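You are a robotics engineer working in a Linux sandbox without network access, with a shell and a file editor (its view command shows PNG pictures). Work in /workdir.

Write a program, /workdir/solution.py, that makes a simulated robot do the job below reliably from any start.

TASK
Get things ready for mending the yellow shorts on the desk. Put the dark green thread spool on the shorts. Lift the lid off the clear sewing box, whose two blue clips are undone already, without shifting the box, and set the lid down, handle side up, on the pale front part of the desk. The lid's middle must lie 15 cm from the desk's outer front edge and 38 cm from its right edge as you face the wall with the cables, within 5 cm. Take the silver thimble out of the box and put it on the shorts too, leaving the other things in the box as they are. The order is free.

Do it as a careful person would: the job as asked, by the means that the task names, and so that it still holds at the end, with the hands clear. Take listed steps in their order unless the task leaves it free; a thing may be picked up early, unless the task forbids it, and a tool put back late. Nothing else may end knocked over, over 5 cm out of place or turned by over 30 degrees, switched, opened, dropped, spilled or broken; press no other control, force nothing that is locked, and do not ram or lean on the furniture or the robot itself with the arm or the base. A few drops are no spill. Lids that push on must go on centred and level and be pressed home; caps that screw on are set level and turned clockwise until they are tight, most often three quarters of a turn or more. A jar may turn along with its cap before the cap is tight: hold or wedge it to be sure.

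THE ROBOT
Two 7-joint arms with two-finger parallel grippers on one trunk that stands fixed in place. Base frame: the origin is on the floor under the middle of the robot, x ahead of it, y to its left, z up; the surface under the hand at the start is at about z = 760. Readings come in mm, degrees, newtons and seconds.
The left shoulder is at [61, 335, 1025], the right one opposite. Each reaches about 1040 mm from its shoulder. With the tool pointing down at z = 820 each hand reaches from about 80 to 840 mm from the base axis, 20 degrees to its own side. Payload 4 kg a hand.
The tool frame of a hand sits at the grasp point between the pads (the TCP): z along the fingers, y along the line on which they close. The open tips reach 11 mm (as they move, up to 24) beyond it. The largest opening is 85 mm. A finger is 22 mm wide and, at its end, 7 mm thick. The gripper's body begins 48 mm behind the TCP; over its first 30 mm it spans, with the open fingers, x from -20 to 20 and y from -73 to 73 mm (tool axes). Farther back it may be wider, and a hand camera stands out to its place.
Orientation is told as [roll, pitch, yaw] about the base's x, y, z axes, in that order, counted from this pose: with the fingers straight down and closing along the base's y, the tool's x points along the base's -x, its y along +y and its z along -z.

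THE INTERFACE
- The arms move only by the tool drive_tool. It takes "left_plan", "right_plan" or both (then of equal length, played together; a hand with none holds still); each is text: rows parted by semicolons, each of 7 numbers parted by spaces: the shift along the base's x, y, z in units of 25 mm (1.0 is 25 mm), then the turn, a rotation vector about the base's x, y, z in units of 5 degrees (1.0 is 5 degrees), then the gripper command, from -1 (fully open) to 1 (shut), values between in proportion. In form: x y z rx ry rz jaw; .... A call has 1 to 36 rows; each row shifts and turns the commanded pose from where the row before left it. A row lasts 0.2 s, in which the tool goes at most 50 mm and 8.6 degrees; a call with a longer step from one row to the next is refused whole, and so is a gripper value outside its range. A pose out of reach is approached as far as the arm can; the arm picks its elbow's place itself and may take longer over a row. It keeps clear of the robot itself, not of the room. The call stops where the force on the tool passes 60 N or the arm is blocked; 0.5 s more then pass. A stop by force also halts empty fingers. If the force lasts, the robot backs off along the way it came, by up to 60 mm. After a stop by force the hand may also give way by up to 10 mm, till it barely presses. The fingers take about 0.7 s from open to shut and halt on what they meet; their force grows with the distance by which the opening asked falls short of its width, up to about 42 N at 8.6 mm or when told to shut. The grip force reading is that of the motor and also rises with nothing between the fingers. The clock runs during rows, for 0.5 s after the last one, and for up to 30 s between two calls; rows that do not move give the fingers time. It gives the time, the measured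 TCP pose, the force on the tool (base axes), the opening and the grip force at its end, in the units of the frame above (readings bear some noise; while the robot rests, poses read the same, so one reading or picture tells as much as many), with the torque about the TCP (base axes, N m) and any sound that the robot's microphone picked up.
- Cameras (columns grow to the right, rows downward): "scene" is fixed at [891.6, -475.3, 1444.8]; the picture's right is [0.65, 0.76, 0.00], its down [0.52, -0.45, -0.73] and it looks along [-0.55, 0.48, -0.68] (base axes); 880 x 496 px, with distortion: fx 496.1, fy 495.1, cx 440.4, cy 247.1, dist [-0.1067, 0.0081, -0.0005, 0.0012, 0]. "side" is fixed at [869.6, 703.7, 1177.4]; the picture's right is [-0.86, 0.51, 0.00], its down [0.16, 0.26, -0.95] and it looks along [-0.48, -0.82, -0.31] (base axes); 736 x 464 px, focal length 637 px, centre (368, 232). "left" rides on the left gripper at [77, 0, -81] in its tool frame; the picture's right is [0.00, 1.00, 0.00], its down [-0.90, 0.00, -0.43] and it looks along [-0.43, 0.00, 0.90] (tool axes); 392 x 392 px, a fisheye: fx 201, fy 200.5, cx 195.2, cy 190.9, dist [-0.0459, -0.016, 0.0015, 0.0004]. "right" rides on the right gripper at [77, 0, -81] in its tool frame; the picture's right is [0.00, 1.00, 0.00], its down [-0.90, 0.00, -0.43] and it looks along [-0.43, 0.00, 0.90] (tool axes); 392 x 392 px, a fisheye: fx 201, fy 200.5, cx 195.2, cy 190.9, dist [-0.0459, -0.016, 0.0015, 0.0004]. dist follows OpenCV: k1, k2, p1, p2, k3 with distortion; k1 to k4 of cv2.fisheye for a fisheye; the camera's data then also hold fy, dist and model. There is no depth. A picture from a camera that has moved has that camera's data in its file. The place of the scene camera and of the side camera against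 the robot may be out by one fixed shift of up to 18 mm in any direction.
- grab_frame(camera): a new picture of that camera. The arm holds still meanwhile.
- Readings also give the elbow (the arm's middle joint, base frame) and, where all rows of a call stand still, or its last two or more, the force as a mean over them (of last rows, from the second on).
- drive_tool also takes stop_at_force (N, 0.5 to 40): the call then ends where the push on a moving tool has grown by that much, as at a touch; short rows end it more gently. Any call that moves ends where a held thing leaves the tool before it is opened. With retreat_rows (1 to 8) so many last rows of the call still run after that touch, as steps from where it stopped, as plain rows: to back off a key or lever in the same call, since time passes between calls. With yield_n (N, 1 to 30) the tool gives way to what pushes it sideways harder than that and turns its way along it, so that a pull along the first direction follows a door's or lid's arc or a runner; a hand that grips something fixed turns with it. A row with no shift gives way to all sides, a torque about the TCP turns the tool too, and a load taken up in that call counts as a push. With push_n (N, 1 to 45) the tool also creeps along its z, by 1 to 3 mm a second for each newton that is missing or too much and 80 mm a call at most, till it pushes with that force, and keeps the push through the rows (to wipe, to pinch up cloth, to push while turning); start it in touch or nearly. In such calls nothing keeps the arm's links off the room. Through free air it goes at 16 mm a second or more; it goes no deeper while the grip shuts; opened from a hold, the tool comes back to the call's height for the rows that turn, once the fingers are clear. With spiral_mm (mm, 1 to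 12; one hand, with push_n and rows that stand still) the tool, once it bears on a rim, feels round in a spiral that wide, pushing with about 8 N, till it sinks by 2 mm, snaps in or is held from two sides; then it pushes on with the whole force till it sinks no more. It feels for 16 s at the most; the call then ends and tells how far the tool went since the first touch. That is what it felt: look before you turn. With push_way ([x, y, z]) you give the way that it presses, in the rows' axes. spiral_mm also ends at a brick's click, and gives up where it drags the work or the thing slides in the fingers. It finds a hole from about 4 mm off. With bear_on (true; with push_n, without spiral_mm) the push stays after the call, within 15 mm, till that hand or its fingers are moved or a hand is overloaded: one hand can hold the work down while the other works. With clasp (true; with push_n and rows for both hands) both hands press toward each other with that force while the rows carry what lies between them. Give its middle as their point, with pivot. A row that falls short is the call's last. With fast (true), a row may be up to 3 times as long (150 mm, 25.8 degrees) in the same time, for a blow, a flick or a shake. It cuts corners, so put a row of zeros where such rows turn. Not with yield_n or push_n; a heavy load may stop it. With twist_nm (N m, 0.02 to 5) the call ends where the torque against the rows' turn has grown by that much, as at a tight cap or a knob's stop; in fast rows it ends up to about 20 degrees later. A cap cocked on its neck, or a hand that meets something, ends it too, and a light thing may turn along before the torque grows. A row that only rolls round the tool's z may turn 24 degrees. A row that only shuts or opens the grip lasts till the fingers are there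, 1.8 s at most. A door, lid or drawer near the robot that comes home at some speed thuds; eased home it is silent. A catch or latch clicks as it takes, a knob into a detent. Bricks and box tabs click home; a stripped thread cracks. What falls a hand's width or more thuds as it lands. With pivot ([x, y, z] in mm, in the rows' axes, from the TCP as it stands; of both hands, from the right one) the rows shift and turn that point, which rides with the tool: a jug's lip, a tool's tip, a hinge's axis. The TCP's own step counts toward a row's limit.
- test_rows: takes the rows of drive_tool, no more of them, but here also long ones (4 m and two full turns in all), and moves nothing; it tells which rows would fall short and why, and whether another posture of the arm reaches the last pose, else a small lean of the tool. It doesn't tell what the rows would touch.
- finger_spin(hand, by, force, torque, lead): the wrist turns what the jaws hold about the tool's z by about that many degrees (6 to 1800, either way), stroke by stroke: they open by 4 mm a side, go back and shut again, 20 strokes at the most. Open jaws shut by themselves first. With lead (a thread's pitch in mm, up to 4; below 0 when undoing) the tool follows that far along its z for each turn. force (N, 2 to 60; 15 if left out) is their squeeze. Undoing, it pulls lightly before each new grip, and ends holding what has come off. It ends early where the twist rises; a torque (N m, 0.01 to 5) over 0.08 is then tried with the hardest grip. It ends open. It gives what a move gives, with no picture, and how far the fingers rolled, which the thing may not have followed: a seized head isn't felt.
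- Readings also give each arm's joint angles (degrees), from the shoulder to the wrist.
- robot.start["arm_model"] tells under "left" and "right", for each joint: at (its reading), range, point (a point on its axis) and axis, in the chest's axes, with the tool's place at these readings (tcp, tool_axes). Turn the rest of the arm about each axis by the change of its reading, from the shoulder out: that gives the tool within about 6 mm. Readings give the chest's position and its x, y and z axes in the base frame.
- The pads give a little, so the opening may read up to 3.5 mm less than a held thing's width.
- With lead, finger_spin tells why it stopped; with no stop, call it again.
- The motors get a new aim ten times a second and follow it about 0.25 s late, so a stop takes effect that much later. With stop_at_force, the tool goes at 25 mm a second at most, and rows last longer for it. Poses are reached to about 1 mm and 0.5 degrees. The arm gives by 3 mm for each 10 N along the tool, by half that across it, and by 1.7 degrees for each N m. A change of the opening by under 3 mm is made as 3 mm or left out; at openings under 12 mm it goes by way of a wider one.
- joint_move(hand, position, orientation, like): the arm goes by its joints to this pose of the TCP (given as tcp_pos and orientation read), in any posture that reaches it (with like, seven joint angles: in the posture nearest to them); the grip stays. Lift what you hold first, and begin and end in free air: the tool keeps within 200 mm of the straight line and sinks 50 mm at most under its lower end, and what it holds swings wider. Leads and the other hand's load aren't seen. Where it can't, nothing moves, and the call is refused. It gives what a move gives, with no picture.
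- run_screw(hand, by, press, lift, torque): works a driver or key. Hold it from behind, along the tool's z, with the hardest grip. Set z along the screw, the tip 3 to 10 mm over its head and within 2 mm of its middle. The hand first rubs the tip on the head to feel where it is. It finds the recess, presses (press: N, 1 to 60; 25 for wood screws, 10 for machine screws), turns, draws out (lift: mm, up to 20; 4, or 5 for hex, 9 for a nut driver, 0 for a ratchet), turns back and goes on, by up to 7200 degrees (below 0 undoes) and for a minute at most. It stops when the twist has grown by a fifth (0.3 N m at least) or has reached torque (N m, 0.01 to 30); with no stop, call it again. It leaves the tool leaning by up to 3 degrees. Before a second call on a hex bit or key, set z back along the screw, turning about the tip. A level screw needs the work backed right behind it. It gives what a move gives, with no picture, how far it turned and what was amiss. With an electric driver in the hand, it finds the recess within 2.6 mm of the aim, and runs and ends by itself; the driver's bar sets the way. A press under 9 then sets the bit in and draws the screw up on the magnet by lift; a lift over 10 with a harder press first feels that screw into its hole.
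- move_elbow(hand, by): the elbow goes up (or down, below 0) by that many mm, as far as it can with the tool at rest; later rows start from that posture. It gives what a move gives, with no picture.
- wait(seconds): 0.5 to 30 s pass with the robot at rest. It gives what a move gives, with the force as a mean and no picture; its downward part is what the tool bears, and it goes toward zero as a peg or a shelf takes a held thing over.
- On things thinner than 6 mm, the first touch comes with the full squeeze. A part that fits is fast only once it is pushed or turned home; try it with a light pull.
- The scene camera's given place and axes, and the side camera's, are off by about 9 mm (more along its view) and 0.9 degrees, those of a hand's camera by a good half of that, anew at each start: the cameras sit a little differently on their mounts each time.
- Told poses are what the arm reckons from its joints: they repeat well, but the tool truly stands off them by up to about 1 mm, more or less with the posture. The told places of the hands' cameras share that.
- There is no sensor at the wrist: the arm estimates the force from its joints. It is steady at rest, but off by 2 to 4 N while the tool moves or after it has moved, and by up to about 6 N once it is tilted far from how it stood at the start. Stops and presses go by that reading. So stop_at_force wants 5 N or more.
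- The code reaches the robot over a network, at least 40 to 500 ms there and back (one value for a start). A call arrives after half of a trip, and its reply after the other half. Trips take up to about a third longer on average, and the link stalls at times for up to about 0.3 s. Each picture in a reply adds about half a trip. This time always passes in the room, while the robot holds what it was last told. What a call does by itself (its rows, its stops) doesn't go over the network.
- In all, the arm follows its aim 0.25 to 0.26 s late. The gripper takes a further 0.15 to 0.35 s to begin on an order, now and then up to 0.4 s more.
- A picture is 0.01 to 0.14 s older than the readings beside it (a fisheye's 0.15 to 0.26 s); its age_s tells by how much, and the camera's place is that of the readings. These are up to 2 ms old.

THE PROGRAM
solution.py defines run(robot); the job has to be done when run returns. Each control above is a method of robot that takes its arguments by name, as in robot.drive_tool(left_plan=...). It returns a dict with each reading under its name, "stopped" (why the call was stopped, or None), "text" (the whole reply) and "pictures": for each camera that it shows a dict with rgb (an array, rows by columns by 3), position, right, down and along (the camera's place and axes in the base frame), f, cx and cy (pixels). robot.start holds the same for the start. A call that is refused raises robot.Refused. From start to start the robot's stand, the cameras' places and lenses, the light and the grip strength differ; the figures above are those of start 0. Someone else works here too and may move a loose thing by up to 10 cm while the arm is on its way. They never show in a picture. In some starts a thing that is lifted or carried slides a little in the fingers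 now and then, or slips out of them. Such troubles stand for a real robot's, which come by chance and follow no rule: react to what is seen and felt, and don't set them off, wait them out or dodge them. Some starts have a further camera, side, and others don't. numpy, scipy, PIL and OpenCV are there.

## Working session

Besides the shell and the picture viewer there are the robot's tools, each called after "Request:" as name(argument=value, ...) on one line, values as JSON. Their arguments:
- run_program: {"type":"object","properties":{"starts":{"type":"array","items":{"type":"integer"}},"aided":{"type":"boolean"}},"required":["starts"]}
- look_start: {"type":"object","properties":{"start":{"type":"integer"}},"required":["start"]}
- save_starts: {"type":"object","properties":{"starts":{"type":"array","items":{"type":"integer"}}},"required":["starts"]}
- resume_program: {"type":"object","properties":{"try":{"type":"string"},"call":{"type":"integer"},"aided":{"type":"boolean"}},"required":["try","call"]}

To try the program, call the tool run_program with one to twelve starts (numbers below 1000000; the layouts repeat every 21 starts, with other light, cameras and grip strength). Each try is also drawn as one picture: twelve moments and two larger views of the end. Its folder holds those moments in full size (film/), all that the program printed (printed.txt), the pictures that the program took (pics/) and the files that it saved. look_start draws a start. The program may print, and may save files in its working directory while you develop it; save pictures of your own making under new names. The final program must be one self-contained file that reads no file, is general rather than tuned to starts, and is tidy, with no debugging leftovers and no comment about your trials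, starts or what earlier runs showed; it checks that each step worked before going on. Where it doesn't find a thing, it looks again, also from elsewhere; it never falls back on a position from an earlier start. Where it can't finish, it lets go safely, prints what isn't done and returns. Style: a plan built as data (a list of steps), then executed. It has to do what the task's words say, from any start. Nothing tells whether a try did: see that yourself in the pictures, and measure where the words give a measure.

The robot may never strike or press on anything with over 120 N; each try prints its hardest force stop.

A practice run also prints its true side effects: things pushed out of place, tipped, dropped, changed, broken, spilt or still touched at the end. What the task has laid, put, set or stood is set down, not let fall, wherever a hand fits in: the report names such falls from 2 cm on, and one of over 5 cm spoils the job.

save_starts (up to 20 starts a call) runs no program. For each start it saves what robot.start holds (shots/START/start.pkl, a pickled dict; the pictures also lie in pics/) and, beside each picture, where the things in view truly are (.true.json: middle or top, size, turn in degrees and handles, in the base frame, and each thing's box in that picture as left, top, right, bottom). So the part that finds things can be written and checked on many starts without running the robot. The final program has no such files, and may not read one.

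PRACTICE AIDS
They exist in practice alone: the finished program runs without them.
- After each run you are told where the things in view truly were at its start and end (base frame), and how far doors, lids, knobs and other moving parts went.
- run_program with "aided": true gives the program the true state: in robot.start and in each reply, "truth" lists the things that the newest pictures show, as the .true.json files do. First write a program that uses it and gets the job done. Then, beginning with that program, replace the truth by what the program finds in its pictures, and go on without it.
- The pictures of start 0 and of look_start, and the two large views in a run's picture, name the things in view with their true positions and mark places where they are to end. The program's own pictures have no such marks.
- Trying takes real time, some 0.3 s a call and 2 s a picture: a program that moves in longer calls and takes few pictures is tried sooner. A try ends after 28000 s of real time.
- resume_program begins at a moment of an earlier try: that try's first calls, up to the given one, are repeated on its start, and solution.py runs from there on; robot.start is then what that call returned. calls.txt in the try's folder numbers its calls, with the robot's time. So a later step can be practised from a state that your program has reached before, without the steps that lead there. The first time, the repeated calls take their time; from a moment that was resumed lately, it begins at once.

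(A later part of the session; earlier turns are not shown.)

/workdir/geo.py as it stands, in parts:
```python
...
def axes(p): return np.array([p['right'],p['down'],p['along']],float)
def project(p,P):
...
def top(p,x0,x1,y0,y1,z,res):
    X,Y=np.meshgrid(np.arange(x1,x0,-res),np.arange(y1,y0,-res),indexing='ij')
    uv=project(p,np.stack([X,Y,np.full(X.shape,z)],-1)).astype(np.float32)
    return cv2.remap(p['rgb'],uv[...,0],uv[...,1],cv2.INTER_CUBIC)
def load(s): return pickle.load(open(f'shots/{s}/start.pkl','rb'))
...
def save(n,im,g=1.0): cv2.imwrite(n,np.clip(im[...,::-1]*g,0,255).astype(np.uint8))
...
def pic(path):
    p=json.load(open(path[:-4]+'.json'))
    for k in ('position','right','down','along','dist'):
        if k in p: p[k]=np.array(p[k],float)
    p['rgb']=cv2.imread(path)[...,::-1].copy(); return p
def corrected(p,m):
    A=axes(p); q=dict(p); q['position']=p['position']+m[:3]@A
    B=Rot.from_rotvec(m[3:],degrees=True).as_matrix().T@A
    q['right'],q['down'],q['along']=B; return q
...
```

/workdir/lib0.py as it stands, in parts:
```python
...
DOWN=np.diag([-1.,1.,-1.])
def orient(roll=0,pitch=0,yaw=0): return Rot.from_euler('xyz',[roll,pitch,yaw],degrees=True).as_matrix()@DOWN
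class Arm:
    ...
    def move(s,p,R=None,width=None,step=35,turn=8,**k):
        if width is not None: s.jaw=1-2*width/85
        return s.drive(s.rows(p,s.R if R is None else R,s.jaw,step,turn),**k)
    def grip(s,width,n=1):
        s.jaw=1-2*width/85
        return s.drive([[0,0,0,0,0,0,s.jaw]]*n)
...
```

```bash
cd /workdir; head -32 runs/004_start0/printed.txt | cut -c1-220; python3 -c "
import cv2,numpy as np,glob
f=sorted(glob.glob('runs/004_start0/pics/*left.png'))[1:4]
im=[cv2.resize(cv2.imread(x),(520,520),interpolation=cv2.INTER_CUBIC) for x in f]
g=sorted(glob.glob('runs/004_start0/pics/*side.png'))
im2=[cv2.resize(cv2.imread(x)[130:390,370:630],(520,520),interpolation=cv2.INTER_CUBIC) for x in (g[1],g[2],g[6])]
cv2.imwrite('v/a.png',np.clip(np.vstack([np.hstack(im),np.hstack(im2)])*1.5,0,255).astype(np.uint8))
"
```

```text
left t 2.1 p [370.  187.8 912.9] [0.1, 0.1, -0.1] w 24.7 g 0.1 F [0.3 0.  1.5] M [0.04, 0.02, -0.05] J [3.2, 16.9, -26.4, 116.3, 9.9, 49.1, 145.0] stop None []
left t 3.1 p [370.4 188.  884.4] [-0.1, 0.0, -0.1] w 24.7 g 0.1 F [-1.6  1.4  0.8] M [0.05, -0.2, -0.08] J [4.2, 20.0, -25.4, 119.0, 12.2, 43.4, 142.9] stop None []
left t 5.7 p [370.5 188.6 872.9] [-0.1, -0.1, -0.1] w 24.7 g 0.1 F [-1.2  0.4  2.1] M [0.01, -0.14, 0.05] J [4.7, 21.3, -24.9, 120.0, 13.3, 41.1, 141.9] stop stopped in row 8 (left hand): the force on the tool changed by
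     sewing box [370.0, 150.0, 802.0] 0.0 0 None [760.0, 845.0]
     sewing box lid [370.0, 150.0, 847.0] 0.0 0 None [837.0, 857.0]
     sewing box handle [370.0, 178.0, 853.0] None None -0.0 None
left t 8.1 p [370.6 188.6 872.9] [-0.2, -0.1, -0.1] w 24.7 g 0.0 F [-1.3  0.5  2.1] M [-0.01, -0.15, 0.05] J [4.7, 21.3, -24.9, 120.0, 13.3, 41.1, 141.9] stop None []
left t 9.2 p [370.5 188.4 874.1] [-0.2, -0.1, -0.1] w 24.7 g 0.1 F [-1.5  0.1  1.2] M [0.12, -0.22, -0.06] J [4.6, 21.2, -25.0, 120.0, 13.2, 41.3, 142.0] stop None []
left t 10.8 p [370.6 188.5 874.1] [-0.2, -0.1, -0.1] w 8.1 g 42.0 F [-1.3  0.2  0.9] M [0.15, -0.15, -0.1] J [4.6, 21.2, -25.0, 120.0, 13.2, 41.3, 142.0] stop None []
     sewing box [370.0, 149.0, 802.0] 0.0 0 None [760.0, 845.0]
     sewing box lid [370.0, 146.0, 847.0] 0.0 0 None [837.0, 857.0]
     sewing box handle [370.0, 175.0, 853.0] None None 0.1 None
left t 12.9 p [370.4 188.3 878.4] [-0.1, -0.1, -0.1] w 8.1 g 40.9 F [-1.1  0.8 -1.6] M [0.03, -0.09, -0.17] J [4.4, 20.6, -25.3, 119.6, 12.9, 42.1, 142.3] stop None []
     sewing box [370.0, 148.0, 802.0] 0.0 0 None [760.0, 845.0]
     sewing box lid [370.0, 146.0, 851.0] 0.0 0 None [841.0, 861.0]
     sewing box handle [370.0, 175.0, 857.0] None None 0.0 None
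left t 15.0 p [370.4 188.3 888.6] [-0.1, -0.1, -0.1] w 8.1 g 41.6 F [-0.8 -0.2 -2.3] M [0.03, -0.11, -0.11] J [3.7, 19.5, -25.9, 118.8, 12.0, 44.1, 143.0] stop None []
     sewing box [370.0, 148.0, 802.0] 0.0 0 None [760.0, 845.0]
     sewing box lid [370.0, 146.0, 861.0] 0.0 0 None [851.0, 872.0]
     sewing box handle [370.0, 174.0, 868.0] None None 0.0 None
left t 17.5 p [370.5 187.9 903.6] [-0.1, -0.1, -0.1] w 8.1 g 41.0 F [-1.9  1.  -2.7] M [-0.07, -0.3, -0.16] J [2.9, 17.8, -26.7, 117.4, 10.8, 46.9, 144.2] stop None []
     sewing box [370.0, 148.0, 802.0] 0.0 0 None [760.0, 845.0]
     sewing box lid [370.0, 146.0, 876.0] 0.0 0 None [866.0, 887.0]
     sewing box handle [370.0, 174.0, 882.0] None None 0.0 None
left t 20.9 p [370.2 188.3 933.7] [-0.1, -0.1, -0.1] w 8.1 g 42.4 F [-1.6  0.4 -2. ] M [0.0, -0.18, -0.13] J [1.4, 14.8, -27.8, 114.4, 8.5, 52.6, 146.4] stop None []
     sewing box [370.0, 148.0, 802.0] 0.0 0 None [760.0, 845.0]
     sewing box lid [370.0, 147.0, 900.0] 0.0 2 None [886.0, 913.0]
     sewing box handle [370.0, 174.0, 911.0] None None 8.4 None
left t 25.6 p [ 339.9 -134.3  933. ] [0.0, -0.1, -0.1] w 8.1 g 41.8 F [-1.4  1.5 -0.9] M [-0.12, -0.13, -0.03] J [44.5, 39.5, -26.5, 75.1, 17.7, 69.4, 108.2] stop None []
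     sewing box [370.0, 148.0, 802.0] 0.0 0 None [760.0, 845.0]
     sewing box lid [340.0, -176.0, 900.0] 0.0 0 None [889.0, 911.0]
     sewing box handle [340.0, -148.0, 911.0] None None 9.8 None
```

View /workdir/v/a.png

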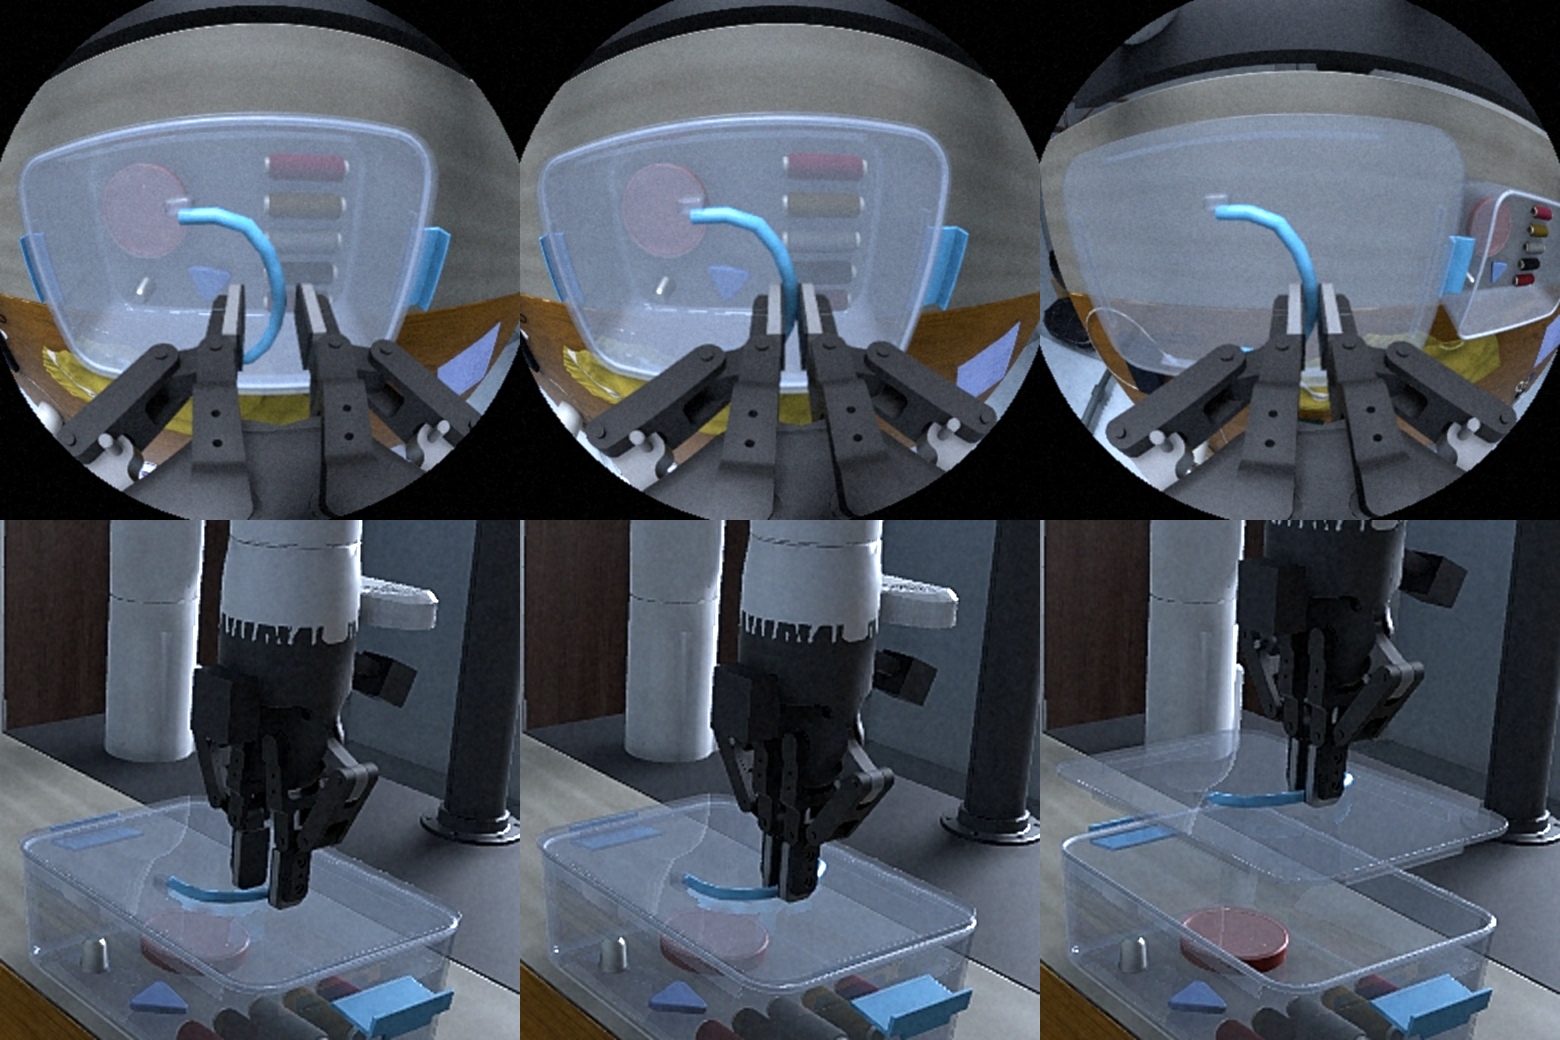

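```bash
cd /workdir; cat > body.py <<'E'
def run(robot):
    L=Arm(robot,'left'); Rr=Arm(robot,'right')
    out=[]
    for yaw,w in ((59.4,85),(59.4,36),(59.4,18),(149.4,36)):
        L.move([640,315,1000],orient(yaw=yaw),width=w); L.grip(w,4)
        r=robot.grab_frame(camera='side'); out.append((L.p,L.R,r['pictures']['side']))
    pickle.dump(out,open('hand.pkl','wb'))
    import os; print(os.getcwd(), os.listdir('.'))
E
cat lib0.py body.py > solution.py
```

```text
(no output)
```

Request:
run_program(starts=[0])

```text
start 0: the program ran to its end; ended at 18 s after 12 calls; force stops 0; side effects: none; picture: runs/005_start0/film.png
truly, at the start (base frame, mm): thread spool middle [753.0, -118.0, 772.0], turned -16.0 degrees; pair of shorts middle [617.0, 54.0, 766.0], its own corners [[539.0, 187.0, 761.0], [525.0, 191.0, 761.0], [555.0, -171.0, 762.0], [505.0, -48.0, 762.0]], 56% lying open; sewing box lid middle [370.0, 150.0, 847.0], turned 0.0 degrees; desk top top [648.0, 74.0, 760.0], turned -90.0 degrees; thimble middle [418.0, 80.0, 775.0], turned 0.0 degrees; sewing box handle middle [370.0, 178.0, 853.0], turned to -0.0 degrees (shut 0.0, open 180.0); sewing box rear latch middle [370.0, 7.0, 823.0], turned to 100.0 degrees (shut 0.0, open 100.0); sewing box front latch middle [370.0, 293.0, 823.0], turned to 100.0 degrees (shut 0.0, open 100.0); sewing box middle [370.0, 150.0, 802.0], turned 0.0 degrees; thread spool middle [428.0, 216.0, 773.0], turned 0.0 degrees; marking chalk middle [409.0, 144.0, 767.0], turned 20.0 degrees; thread spool middle [400.0, 216.0, 773.0], turned 0.0 degrees; needle case lid middle [345.0, 95.0, 778.0], turned 0.0 degrees; thread spool middle [372.0, 216.0, 773.0], turned 0.0 degrees; sewing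 thread middle [535.0, -168.0, 760.0]; thread spool middle [344.0, 216.0, 773.0], turned 0.0 degrees
truly, at the end (base frame, mm): thread spool middle [753.0, -118.0, 772.0], turned -16.0 degrees; pair of shorts middle [617.0, 54.0, 766.0], its own corners [[539.0, 187.0, 761.0], [525.0, 191.0, 761.0], [555.0, -171.0, 762.0], [505.0, -48.0, 762.0]], 56% lying open; sewing box lid middle [370.0, 150.0, 847.0], turned 0.0 degrees; desk top top [648.0, 74.0, 760.0], turned -90.0 degrees; thimble middle [418.0, 80.0, 775.0], turned 0.0 degrees; bottle cap middle [909.0, 455.0, 945.0], turned -78.0 degrees; sewing box front latch middle [370.0, 293.0, 823.0], turned to 100.0 degrees (shut 0.0, open 100.0); thread spool middle [428.0, 216.0, 773.0], turned 0.0 degrees; crumpled tissue middle [868.0, 371.0, 768.0], its own corners [[860.0, 395.0, 760.0], [850.0, 359.0, 760.0], [876.0, 351.0, 760.0], [891.0, 387.0, 760.0]], 56% lying open; sewing box handle middle [370.0, 178.0, 853.0], turned to -0.0 degrees (shut 0.0, open 180.0); water bottle middle [909.0, 455.0, 854.0], turned -78.0 degrees; thread spool middle [400.0, 216.0, 773.0], turned 0.0 degrees; sewing box rear latch middle [370.0, 7.0, 823.0], turned to 100.0 degrees (shut 0.0, open 100.0); handwritten list middle [645.0, 577.0, 760.0], its own corners [[517.0, 591.0, 760.0], [588.0, 462.0, 760.0], [772.0, 562.0, 760.0], [701.0, 692.0, 760.0]], 100% lying open; sewing thread middle [535.0, -168.0, 760.0]; thread spool middle [372.0, 216.0, 773.0], turned 0.0 degrees
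truly, parts that move: sewing box handle turns from 0 (shut) to 180 (open) degrees: -0 at the start, -0 to -0 on the way, -0 at the end; sewing box rear latch turns from 0 (shut) to 100 (open) degrees: 100 at the start, 100 to 100 on the way, 100 at the end; sewing box front latch turns from 0 (shut) to 100 (open) degrees: 100 at the start, 100 to 100 on the way, 100 at the end
left t 2.8 p [641.1 316.  998.8] [0.0, 0.0, 59.5] w 85.3 g 0.0 F [-3.   0.3  0.9] M [0.01, -0.38, 0.02] J [-3.0, 40.3, -9.5, 57.2, 6.2, 82.9, 115.5] stop None []
left t 4.4 p [640.9 315.6 999.1] [-0.1, -0.1, 59.4] w 85.3 g 0.0 F [-2.6  0.5  0.8] M [-0.02, -0.31, 0.0] J [-3.0, 40.2, -9.5, 57.3, 6.2, 82.8, 115.5] stop None []
left t 6.6 p [ 639.7  314.2 1000.5] [-0.1, -0.1, 59.4] w 35.9 g 0.1 F [-1.   1.1  0.1] M [-0.06, -0.06, -0.08] J [-2.9, 40.0, -9.5, 57.5, 6.2, 82.8, 115.4] stop None []
left t 8.2 p [ 639.7  314.2 1000.4] [-0.1, -0.1, 59.4] w 35.9 g 0.0 F [-0.9  1.4  0.1] M [-0.09, -0.04, -0.08] J [-2.9, 40.0, -9.5, 57.5, 6.2, 82.8, 115.4] stop None []
left t 10.4 p [ 639.8  315.8 1000.1] [-0.1, -0.1, 59.4] w 17.9 g 0.1 F [-0.7 -0.2  0. ] M [0.09, -0.05, -0.08] J [-3.0, 40.0, -9.5, 57.5, 6.2, 82.8, 115.5] stop None []
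left t 12.1 p [ 639.8  315.7 1000.1] [-0.1, -0.1, 59.4] w 17.9 g 0.1 F [-0.6 -0.2  0. ] M [0.08, -0.04, -0.08] J [-3.0, 40.0, -9.5, 57.5, 6.2, 82.8, 115.5] stop None []
left t 15.8 p [ 640.3  314.5 1000.3] [0.3, 0.4, 149.4] w 35.9 g 0.0 F [-2.2  0.8 -0.4] M [-0.07, -0.26, -0.04] J [6.1, 39.5, 10.8, 58.1, -7.4, 82.9, 33.8] stop None []
left t 17.5 p [ 640.3  314.6 1000.3] [0.3, 0.4, 149.4] w 35.9 g 0.1 F [-2.1  0.9 -0.4] M [-0.09, -0.25, -0.03] J [6.1, 39.5, 10.7, 58.1, -7.4, 82.9, 33.8] stop None []
/workdir/runs/005_start0 ['.link', 'solution.py', 'printed.txt', 'pics', 'hand.pkl']
```

```bash
cd /workdir; python3 -c "
from geo import *
D=pickle.load(open('runs/005_start0/hand.pkl','rb'))
out=[]
for i,(p,R,c) in enumerate(D):
    a=R[:,1] if i<3 else R[:,0]
    Z,A=np.meshgrid(np.arange(-200,40,0.4),np.arange(-100,110,0.4),indexing='ij')
    uv=project(c,p+Z[...,None]*R[:,2]+A[...,None]*a).astype(np.float32)
    im=cv2.remap(c['rgb'],uv[...,0],uv[...,1],cv2.INTER_CUBIC)
    im=(255*(im/255.)**0.55).astype(np.uint8)
    for z in range(-200,40,20):
        for x in range(-100,110,20): cv2.circle(im,(int((x+100)/0.4),int((z+200)/0.4)),2 if x and z else 3,(255,0,0) if x and z else (0,255,0),-1)
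    out.append(im)
save('v/a.png',np.hstack(out[1:]))
"
```

```text
(no output)
```

View /workdir/v/a.png

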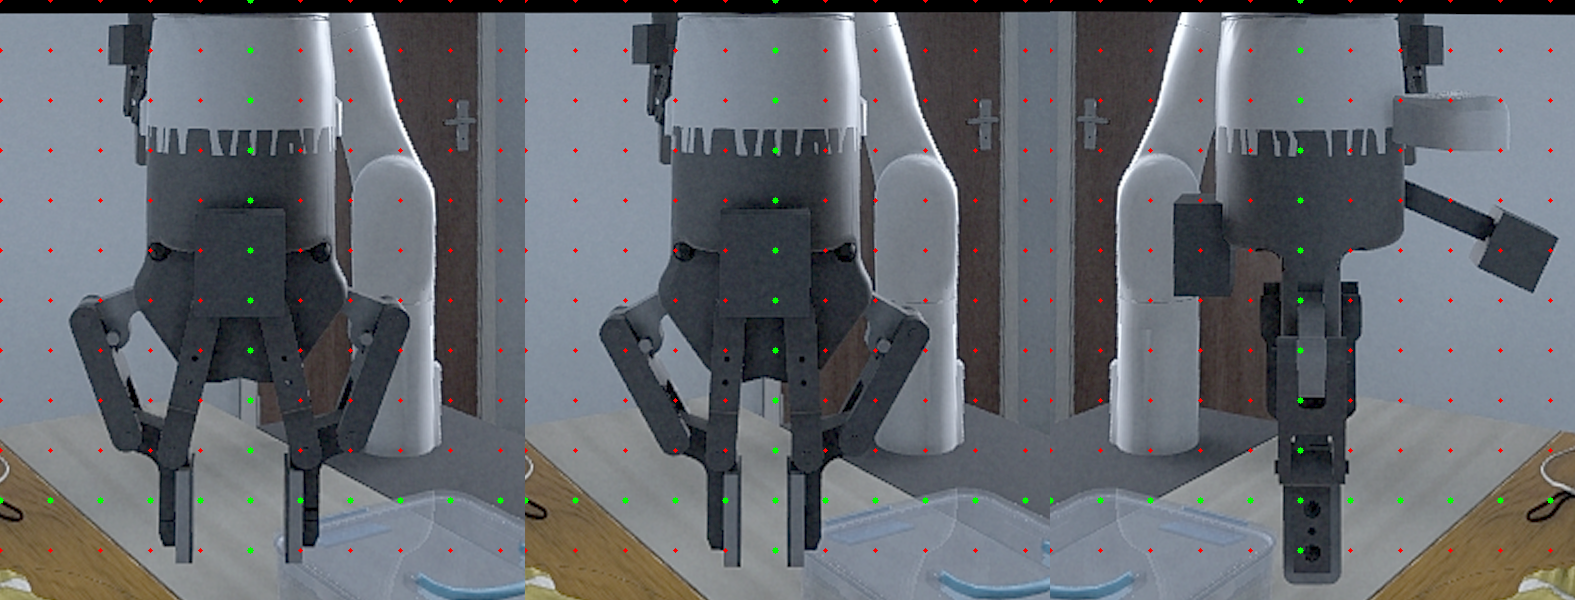

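```bash
cd /workdir; cat > lib1.py <<'E'
import numpy as np, cv2, pickle
from scipy.spatial.transform import Rotation as Rot
UP=np.array([0.,0.,1.]); DOWN=np.diag([-1.,1.,-1.]); DESK=760.
def turn(axis,deg): return Rot.from_rotvec(np.asarray(axis,float)*deg,degrees=True).as_matrix()
def attitude(yaw,lean=0.): return turn(UP,yaw)@turn([0,1,0],lean)@DOWN
LOG=[]
class Hand:
    def __init__(s,robot,side):
        s.robot=robot; s.side=side; s.read(robot.start); s.sync(); s.jaw=s.width
        s.shoulder=np.array([61.,335. if side=='left' else -335.,1025.])
    def read(s,r):
        s.r=r; s.at=np.array(r[s.side+'_tcp_pos']); s.axes=Rot.from_euler('xyz',r[s.side+'_orientation'],degrees=True).as_matrix()@DOWN
        s.width=r[s.side+'_width']; s.F=np.array(r[s.side+'_wrist_force']); s.J=r[s.side+'_joint angles']
    def sync(s): s.pos=s.at.copy(); s.yaw,s.lean=s.angles(); s.rot=s.axes.copy()
    def angles(s):
        y=s.axes[:,1]; yaw=np.degrees(np.arctan2(-y[0],y[1])); ref=getattr(s,'yaw',0.); yaw=ref+(yaw-ref+180)%360-180
        z=turn(UP,-yaw)@s.axes[:,2]
        return yaw,np.degrees(np.arctan2(-z[0],-z[2]))
    def rows(s,way,step,spin=8.):
        rows=[]; p,R,a=s.pos,s.rot,np.array([s.yaw,s.lean])
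        for q,yaw,lean in way:
            b=np.array([yaw,lean],float); q=np.asarray(q,float)
            n=int(max(1,np.ceil(np.linalg.norm(q-p)/step),np.ceil(np.linalg.norm(b-a)/spin)))
            w=np.ones(n) if n<3 else np.r_[.35,.75,np.ones(n-2),.75,.35]
            p0,a0=p,a
            for u in np.cumsum(w)/w.sum():
                pn=p0+(q-p0)*u; Rn=attitude(*(a0+(b-a0)*u))
                rows.append([*((pn-p)/25),*(Rot.from_matrix(Rn@R.T).as_rotvec(degrees=True)/5),np.clip(1-2*s.jaw/85,-1,1)]); p,R=pn,Rn
            a=b
        return rows
    def text(s,rows): return {s.side+'_plan':'; '.join(' '.join('%.4f'%v for v in x) for x in rows)}
    def drive(s,rows,**k):
        for i in range(0,len(rows),36):
            r=s.robot.drive_tool(**s.text(rows[i:i+36]),**k); s.read(r)
            if r['stopped']: break
        print(s.side[0],'t',r['time'],s.at,np.round(s.angles(),1),'w',s.width,'g',r[s.side+'_grasp_force'],'F',s.F,'J',np.round(s.J).astype(int),(r['stopped'] or '')[:150],[k+str(r[k]) for k in r if 'sound' in k or 'heard' in k])
        return r['stopped']
    def go(s,*way,step=40,width=None,**k):
        if width is not None: s.jaw=width
        stop=s.drive(s.rows(way,step),**k)
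        s.pos,s.yaw,s.lean=np.array(way[-1][0],float),way[-1][1],way[-1][2]; s.rot=attitude(s.yaw,s.lean)
        if stop or np.linalg.norm(s.at-s.pos)>4: s.sync()
        return stop
    def shift(s,d,**k): return s.go((s.pos+d,s.yaw,s.lean),**k)
    def grip(s,width,n=1):
        s.jaw=width; return s.drive([[0,0,0,0,0,0,np.clip(1-2*width/85,-1,1)]]*n)
    def test(s,*way):
        t=s.robot.test_rows(**s.text(s.rows(way,200,60)))['text']; print('   test',t); return 'every row is in reach' in t
    def look(s,tag='',cam=None):
        r=s.robot.grab_frame(camera=cam or s.side); LOG.append((tag,cam or s.side,r['pictures'][cam or s.side],r.get('truth'),s.at,s.axes,s.width)); return r
def tip(w): return 24.3-57.15*(1-np.sqrt(1-((w/2-5)/57.15)**2))
def hand_points(w):
    t=tip(w); kn=63+.12*w; P=[]
    prof=[(w/2,t,11),(w/2+7,t,11),(w/2+7,t-6,11),(w/2+13,t-7,11),(w/2+13,t-22,11),(w/2+13,t-38,14)]
    prof+=[((w/2+31)*(1-u)+kn*u,(t-43)*(1-u)-70*u,14) for u in np.linspace(0,1,9)]+[(kn,-82,14),(30,-45,20),(42,-85,20)]
    for y,z,x in prof: P+=[(a*x,b*y,z) for a in(-1,0,1) for b in(-1,1)]
    P+=[(x,y,z) for x,z in((-53,-82),(-53,-122),(-31,-82),(66,-95),(89,-83),(99,-105)) for y in(-17,0,17)]
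    P+=[(40*np.cos(a),40*np.sin(a),z) for a in np.arange(12)*np.pi/6 for z in(-100,-150)]
    return np.array(P)
def wall_gap(P,c,yaw):
    q=(P-[c[0],c[1],DESK])@turn(UP,yaw); h=np.clip(q[:,2]/85,0,1)
    e=np.abs(q[:,:2])-(np.array([78,113])+4*h[:,None]-18)
    d=18-np.linalg.norm(np.maximum(e,0),axis=1)-np.minimum(e.max(1),0)
    over=q[:,2]-85
    return np.where(over>0,np.hypot(np.maximum(d,0),over),d).min()
def thing(r,name):
    for t in r['truth']:
        if t['name']==name and not (name=='thread spool' and t['size'][0]<22): return t
E
python3 - <<'E'
exec(open('/workdir/lib1.py').read())
for w in (30,36):
  for lean in (0,10,15,20,25,30):
    row=[]
    for yaw in range(90,190,10):
        R=attitude(yaw,lean); P=hand_points(w)@R.T
        d=(9-11*np.sin(np.radians(lean)))/np.cos(np.radians(lean))
        p=np.array([48,-70,775.5])-R[:,2]*(tip(19)-d)
        row.append(wall_gap(P+p,(0,0),0))
    print(w,lean,np.round(row,1), attitude(135,lean)[:,2].round(2))
E
```

```text
30 0 [-25.  -26.6 -26.3 -24.1 -20.3 -14.7 -11.1 -13.3 -13.6 -12. ] [ 0.  0. -1.]
30 10 [-25.1 -24.3 -22.  -18.  -12.4  -5.4  -5.   -9.  -11.3 -12.1] [ 0.12 -0.12 -0.98]
30 15 [-27.5 -21.2 -18.3 -13.7  -7.7  -0.4  -0.7  -5.3  -8.2 -14.5] [ 0.18 -0.18 -0.97]
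30 20 [-27.6 -20.2 -16.2 -10.7  -3.9   3.    1.5  -3.2  -7.2 -14.6] [ 0.24 -0.24 -0.94]
30 25 [-30.  -20.8 -14.2  -7.8  -0.2   6.    4.6  -1.2  -7.8 -17. ] [ 0.3  -0.3  -0.91]
30 30 [-30.2 -19.9 -13.3  -5.3   2.4   7.2   7.7  -0.3  -6.9 -17.2] [ 0.35 -0.35 -0.87]
36 0 [-26.6 -28.1 -27.7 -25.5 -21.5 -15.7 -12.5 -14.7 -15.1 -13.6] [ 0.  0. -1.]
36 10 [-26.7 -24.1 -22.  -18.2 -12.8  -6.   -5.2  -9.  -11.1 -13.7] [ 0.12 -0.12 -0.98]
36 15 [-28.8 -23.  -20.  -15.2  -9.   -1.7  -2.2  -7.  -10.  -15.8] [ 0.18 -0.18 -0.97]
36 20 [-28.9 -22.  -17.9 -12.3  -5.2   1.2   0.7  -4.9  -9.  -15.9] [ 0.24 -0.24 -0.94]
36 25 [-31.  -21.7 -15.9  -9.3  -2.3   4.3   3.3  -2.9  -8.7 -18. ] [ 0.3  -0.3  -0.91]
36 30 [-31.2 -21.5 -14.8  -6.6   0.3   5.6   6.4  -1.8  -8.5 -18.2] [ 0.35 -0.35 -0.87]
```

```bash
cd /workdir; python3 - <<'E'
exec(open('/workdir/lib1.py').read())
w=32
for roll in (0,5,10,15,20):
  out=[]
  for lean in (0,10,15,20,25,30):
    row=[]
    Y=range(90,200,5)
    for yaw in Y:
        R=turn(UP,yaw)@turn([0,1,0],lean)@turn([1,0,0],roll)@DOWN; P=hand_points(w)@R.T
        d=(9-11*np.sin(np.radians(lean)))/np.cos(np.radians(lean))
        p=np.array([48,-70,775.5])-R[:,2]*(tip(19)-d)
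        row.append(wall_gap(P+p,(0,0),0))
    out.append((lean,Y[np.argmax(row)],float(np.round(max(row),1))))
  print(roll,out)
E
cat > body.py <<'E'
def run(robot):
    L=Hand(robot,'left')
    b=np.array([370,148,0.])
    L.go((L.pos+[0,0,60],0,0),(b+[30,0,950],0,0),width=85); L.look('a')
    L.go((b+[20,-30,900],0,0)); L.look('a')
    L.go((b+[0,-20,930],90,0)); L.look('a')
    L.go((b+[0,0,930],180,0)); L.look('a')
    L.go((b+[30,-50,890],145,25),width=32); L.look('a')
    L.look('a','side');L.look('a','scene')
    pickle.dump(LOG,open('log.pkl','wb'))
E
cat lib1.py body.py > solution.py
```

```text
0 [(0, 150, -11.6), (10, 145, -2.8), (15, 145, 1.1), (20, 145, 4.5), (25, 145, 7.3), (30, 145, 8.3)]
5 [(0, 180, -4.7), (10, 155, -0.5), (15, 150, 3.1), (20, 150, 6.1), (25, 150, 8.0), (30, 155, 10.2)]
10 [(0, 180, 1.3), (10, 160, 4.6), (15, 160, 6.8), (20, 160, 9.0), (25, 160, 10.6), (30, 160, 10.9)]
15 [(0, 180, 8.2), (10, 170, 9.0), (15, 165, 10.7), (20, 170, 11.6), (25, 170, 12.9), (30, 170, 13.1)]
20 [(0, 180, 12.9), (10, 180, 14.3), (15, 175, 14.6), (20, 180, 14.7), (25, 180, 14.9), (30, 180, 15.0)]
```

Request:
resume_program(try="004_start0", call=28, aided=true)

```text
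start 0: the program ran to its end; ended at 62 s after 12 calls; force stops 0; side effects: none; picture: runs/006_start0/film.png
truly, at the start (base frame, mm): thread spool middle [753.0, -118.0, 772.0], turned -16.0 degrees; pair of shorts middle [617.0, 54.0, 766.0], its own corners [[539.0, 187.0, 761.0], [525.0, 191.0, 761.0], [555.0, -171.0, 762.0], [505.0, -48.0, 762.0]], 56% lying open; sewing box lid middle [370.0, 150.0, 847.0], turned 0.0 degrees; desk top top [648.0, 74.0, 760.0], turned -90.0 degrees; thimble middle [418.0, 80.0, 775.0], turned 0.0 degrees; sewing box handle middle [370.0, 178.0, 853.0], turned to -0.0 degrees (shut 0.0, open 180.0); sewing box rear latch middle [370.0, 7.0, 823.0], turned to 100.0 degrees (shut 0.0, open 100.0); sewing box front latch middle [370.0, 293.0, 823.0], turned to 100.0 degrees (shut 0.0, open 100.0); sewing box middle [370.0, 150.0, 802.0], turned 0.0 degrees; thread spool middle [428.0, 216.0, 773.0], turned 0.0 degrees; marking chalk middle [409.0, 144.0, 767.0], turned 20.0 degrees; thread spool middle [400.0, 216.0, 773.0], turned 0.0 degrees; needle case lid middle [345.0, 95.0, 778.0], turned 0.0 degrees; thread spool middle [372.0, 216.0, 773.0], turned 0.0 degrees; sewing thread middle [535.0, -168.0, 760.0]; thread spool middle [344.0, 216.0, 773.0], turned 0.0 degrees
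truly, at the end (base frame, mm): thread spool middle [753.0, -118.0, 772.0], turned -16.0 degrees; pair of shorts middle [617.0, 54.0, 766.0], its own corners [[539.0, 187.0, 761.0], [525.0, 191.0, 761.0], [555.0, -171.0, 762.0], [505.0, -48.0, 762.0]], 56% lying open; sewing box lid middle [340.0, -177.0, 770.0], turned 0.0 degrees; desk top top [648.0, 74.0, 760.0], turned -90.0 degrees; thimble middle [418.0, 79.0, 775.0], turned 0.0 degrees; sewing box rear latch middle [370.0, 5.0, 823.0], turned to 100.0 degrees (shut 0.0, open 100.0); sewing box middle [370.0, 148.0, 802.0], turned 0.0 degrees; needle case lid middle [345.0, 94.0, 778.0], turned 0.0 degrees; marking chalk middle [409.0, 143.0, 767.0], turned 20.0 degrees; needle case middle [345.0, 94.0, 770.0], turned 0.0 degrees; thread spool middle [399.0, 215.0, 774.0], turned 0.0 degrees; thread spool middle [427.0, 215.0, 774.0], turned 0.0 degrees; thread spool middle [371.0, 215.0, 774.0], turned 0.0 degrees; thread spool middle [343.0, 215.0, 774.0], turned 0.0 degrees; thread spool middle [315.0, 215.0, 774.0], turned 0.0 degrees; sewing box front latch middle [370.0, 292.0, 823.0], turned to 100.0 degrees (shut 0.0, open 100.0)
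truly, parts that move: sewing box handle turns from 0 (shut) to 180 (open) degrees: -0 at the start, -0 to 10.1 on the way, -0 at the end; sewing box rear latch turns from 0 (shut) to 100 (open) degrees: 100 at the start, 100 to 100 on the way, 100 at the end; sewing box front latch turns from 0 (shut) to 100 (open) degrees: 100 at the start, 100 to 100 on the way, 100 at the end
l t 47.2 [399.7 148.4 950.3] [ 0.3 -0.1] w 85.3 g 0.0 F [-1.1 -1.3  0.2] J [  0  20 -36 105  14  59 137]  []
l t 49.1 [390.1 117.8 899.4] [ 0.3 -0. ] w 85.3 g 0.0 F [-0.9  2.  -0.2] J [  8  26 -34 108  19  51 128]  []
l t 53.3 [370.3 127.2 930.1] [90.2  0.1] w 85.3 g 0.1 F [ 0.5  0.2 -0.6] J [ 21  17 -15 110   6  53  51]  []
l t 57.4 [371.  146.7 930. ] [ 1.803e+02 -1.000e-01] w 85.3 g 0.0 F [-0.8  0.4 -0.5] J [ 34  15   5 112  -2  53 -29]  []
l t 60.3 [400.3  96.9 890.2] [145.2  25.1] w 31.7 g 0.1 F [-1.3  0.8  0. ] J [ 28  15  -6 131   7   9  -6]  []
```

```bash
cd /workdir; python3 -c "
from geo import *
D=pickle.load(open('runs/006_start0/log.pkl','rb'))
im=[cv2.resize(d[2]['rgb'],(520,520),interpolation=cv2.INTER_CUBIC) for d in D[:5]]+[cv2.resize(D[5][2]['rgb'][150:450,340:640],(520,520),interpolation=cv2.INTER_CUBIC)]
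save('v/a.png',np.vstack([np.hstack(im[:3]),np.hstack(im[3:])]),1.4)
"
```

```text
(no output)
```

View /workdir/v/a.png

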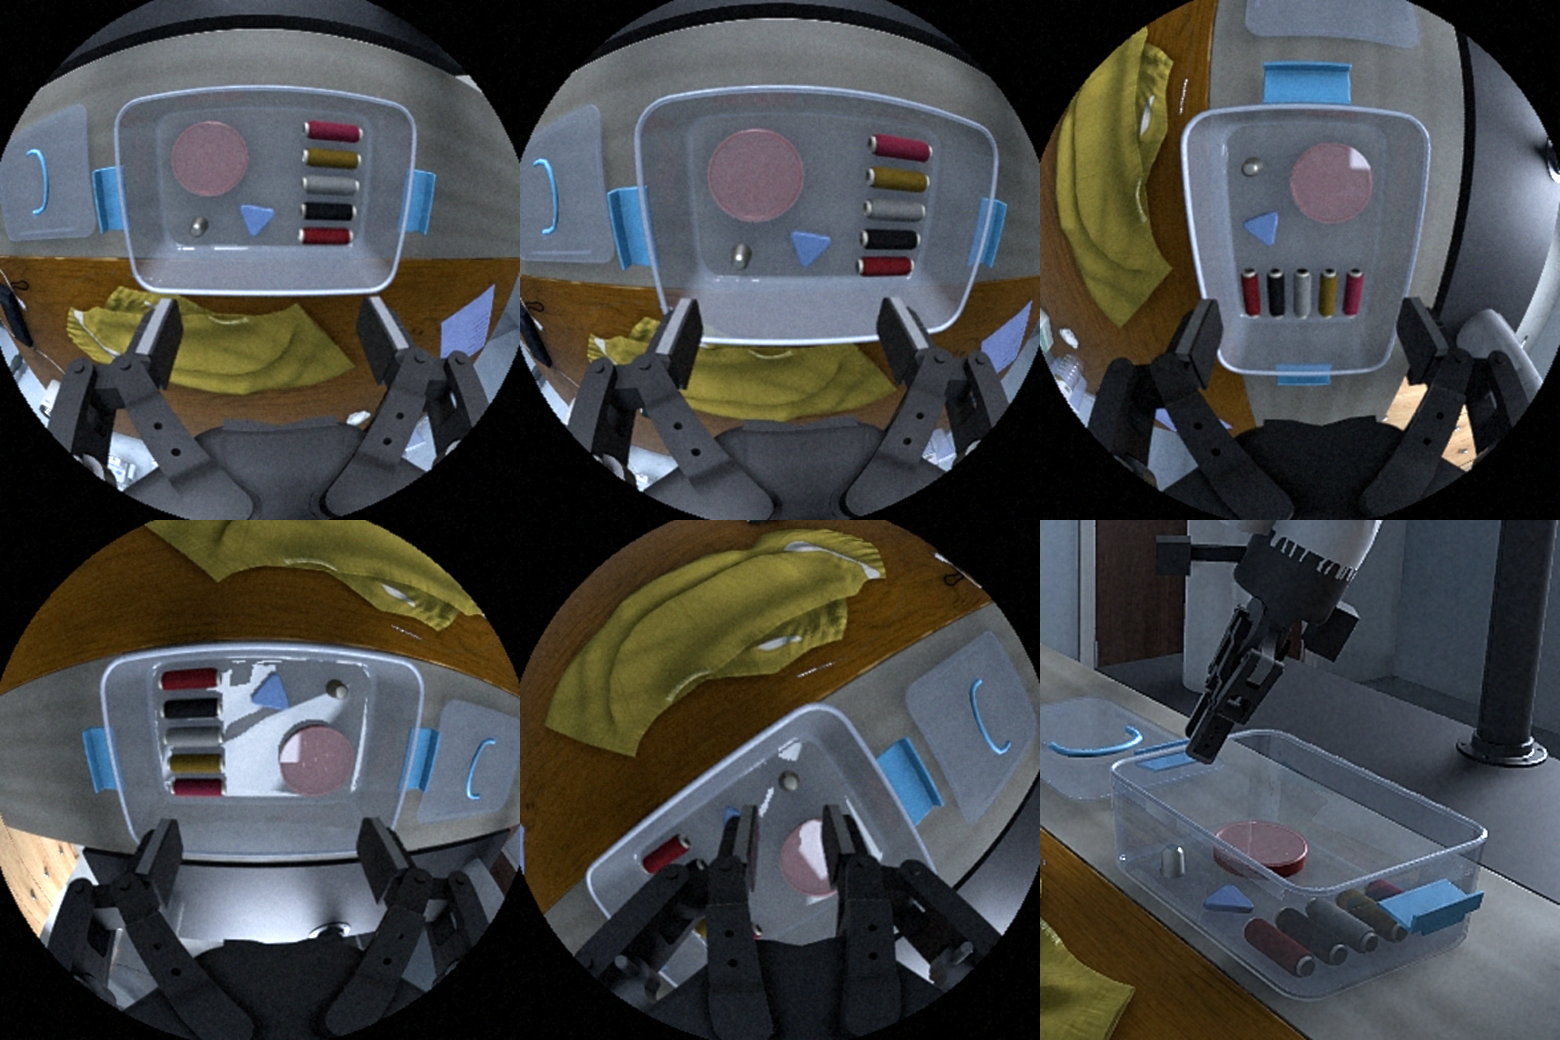

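```bash
cd /workdir; cat > fit2.py <<'E'
from geo import *
import glob
from scipy.optimize import least_squares
from scipy.ndimage import map_coordinates
np.set_printoptions(suppress=True,linewidth=200)
P=[(pic(f),(370,150),True) for f in sorted(glob.glob('runs/003_start0/pics/*left.png'))]
P+=[(d[2],(370,148.3),False) for d in pickle.load(open('runs/006_start0/log.pkl','rb'))[:5]]
def bail(a,b,n):
    t=np.linspace(0.1,np.pi-0.1,40); c,s=np.cos(t),np.sin(t); r=(abs(c)**n+abs(s)**n)**(-1/n)
    return np.stack([a*r*c,b*r*s,np.full(40,853)],1)
def rim(a,b,r,z):
    o=[]
    for k,(sx,sy) in enumerate(((1,1),(-1,1),(-1,-1),(1,-1))):
        t=np.linspace(0,np.pi/2,5)+k*np.pi/2
        o.append(np.stack([sx*(a-r)+r*np.cos(t),sy*(b-r)+r*np.sin(t)],1))
    out=[]
    for k in range(4):
        out+= list(o[k])+list(np.linspace(o[k][-1],o[(k+1)%4][0],20)[1:-1])
    out=np.array(out); return np.c_[out,np.full(len(out),z)]
def curves(x,c,lid):
    return ([('b',bail(*x[6:9])+[*c,0])] if lid else [('r',rim(*x[9:13])+[*c,0])])
def score(p,k):
    f=cv2.GaussianBlur(p['rgb'].astype(np.float32),(0,0),0.7)
    return (f[...,1]+f[...,2])/2-f[...,0] if k=='b' else f.mean(2)
x=np.array([-4,0,0,0,0,0,45,42,2.6,83,118,18,845.])
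for rng in (16,12,8,7,7,7):
    obs=[]
    for p,c,lid in P:
        for k,C in curves(x,c,lid):
            q=corrected(p,x[:6]); uv=project(q,C); t=np.gradient(uv,axis=0); n=np.stack([-t[:,1],t[:,0]],1); n/=np.linalg.norm(n,axis=1,keepdims=True)+1e-9
            s=np.arange(-rng,rng+.1,.25); S=uv[:,None]+s[None,:,None]*n[:,None]
            v=map_coordinates(score(p,k),[S[...,1],S[...,0]],order=1)
            lo=np.maximum(v[:,:4].mean(1),v[:,-4:].mean(1)); hi=v.max(1)
            w=np.maximum(v-(lo+hi)[:,None]/2,0); d=(w*s).sum(1)/(w.sum(1)+1e-9)
            ok=(hi-lo>12)
            obs.append((uv+d[:,None]*n,n,ok))
    def res(x):
        r=[];i=0
        for p,c,lid in P:
            for k,C in curves(x,c,lid):
                m,n,ok=obs[i];i+=1
                r.append((((project(corrected(p,x[:6]),C)-m)*n).sum(1))[ok])
        return np.concatenate(r+[x[:3]/10,x[3:6]/1.])
    o=least_squares(res,x,loss='cauchy',f_scale=0.6); x=o.x; print(x.round(2),np.median(abs(o.fun)),[k[2].sum() for k in obs])
out=[]
for p,c,lid in P[5:9]:
    out.append(top(corrected(p,x[:6]),260,480,10,170,764,0.45))
for p,c,lid in P[5:9]:
    out.append(top(corrected(p,x[:6]),260,480,10,170,845,0.45))
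for im in out:
    for X in range(-100,101,20):
        for Y in range(-120,21,20): cv2.circle(im,(int((170-148.3-Y)/.45),int((480-370-X)/.45)),1,(255,0,0),-1)
save('v/a.png',np.vstack([np.hstack(out[:4]),np.hstack(out[4:])]),1.4)
E
python3 fit2.py
```

```text
[ -6.15   0.94   0.99  -0.23   0.31   0.18  44.59  41.94   2.55  82.33 116.62  22.61 842.59] 0.42839655003033594 [np.int64(40), np.int64(40), np.int64(32), np.int64(40), np.int64(40), np.int64(92), np.int64(85), np.int64(82), np.int64(79), np.int64(53)]
[ -6.16   0.78   0.84  -0.28   0.32   0.16  44.67  41.98   2.54  82.31 116.69  22.58 842.77] 0.4469702895871833 [np.int64(40), np.int64(40), np.int64(33), np.int64(40), np.int64(40), np.int64(92), np.int64(84), np.int64(81), np.int64(82), np.int64(54)]
[ -6.06   1.01   0.83  -0.24   0.28   0.18  44.65  41.96   2.55  82.22 116.49  22.28 842.92] 0.4153932059802642 [np.int64(40), np.int64(40), np.int64(33), np.int64(40), np.int64(40), np.int64(92), np.int64(83), np.int64(82), np.int64(82), np.int64(54)]
[ -6.06   1.03   0.83  -0.24   0.28   0.18  44.65  41.97   2.55  82.21 116.46  22.22 842.96] 0.40580818257353357 [np.int64(40), np.int64(40), np.int64(33), np.int64(40), np.int64(40), np.int64(92), np.int64(83), np.int64(83), np.int64(82), np.int64(54)]
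[ -6.06   1.03   0.83  -0.24   0.28   0.18  44.65  41.97   2.55  82.21 116.46  22.22 842.97] 0.4047810540237749 [np.int64(40), np.int64(40), np.int64(33), np.int64(40), np.int64(40), np.int64(92), np.int64(83), np.int64(83), np.int64(82), np.int64(54)]
[ -6.06   1.03   0.83  -0.24   0.28   0.18  44.65  41.97   2.55  82.21 116.46  22.22 842.97] 0.4047630581445772 [np.int64(40), np.int64(40), np.int64(33), np.int64(40), np.int64(40), np.int64(92), np.int64(83), np.int64(83), np.int64(82), np.int64(54)]
```

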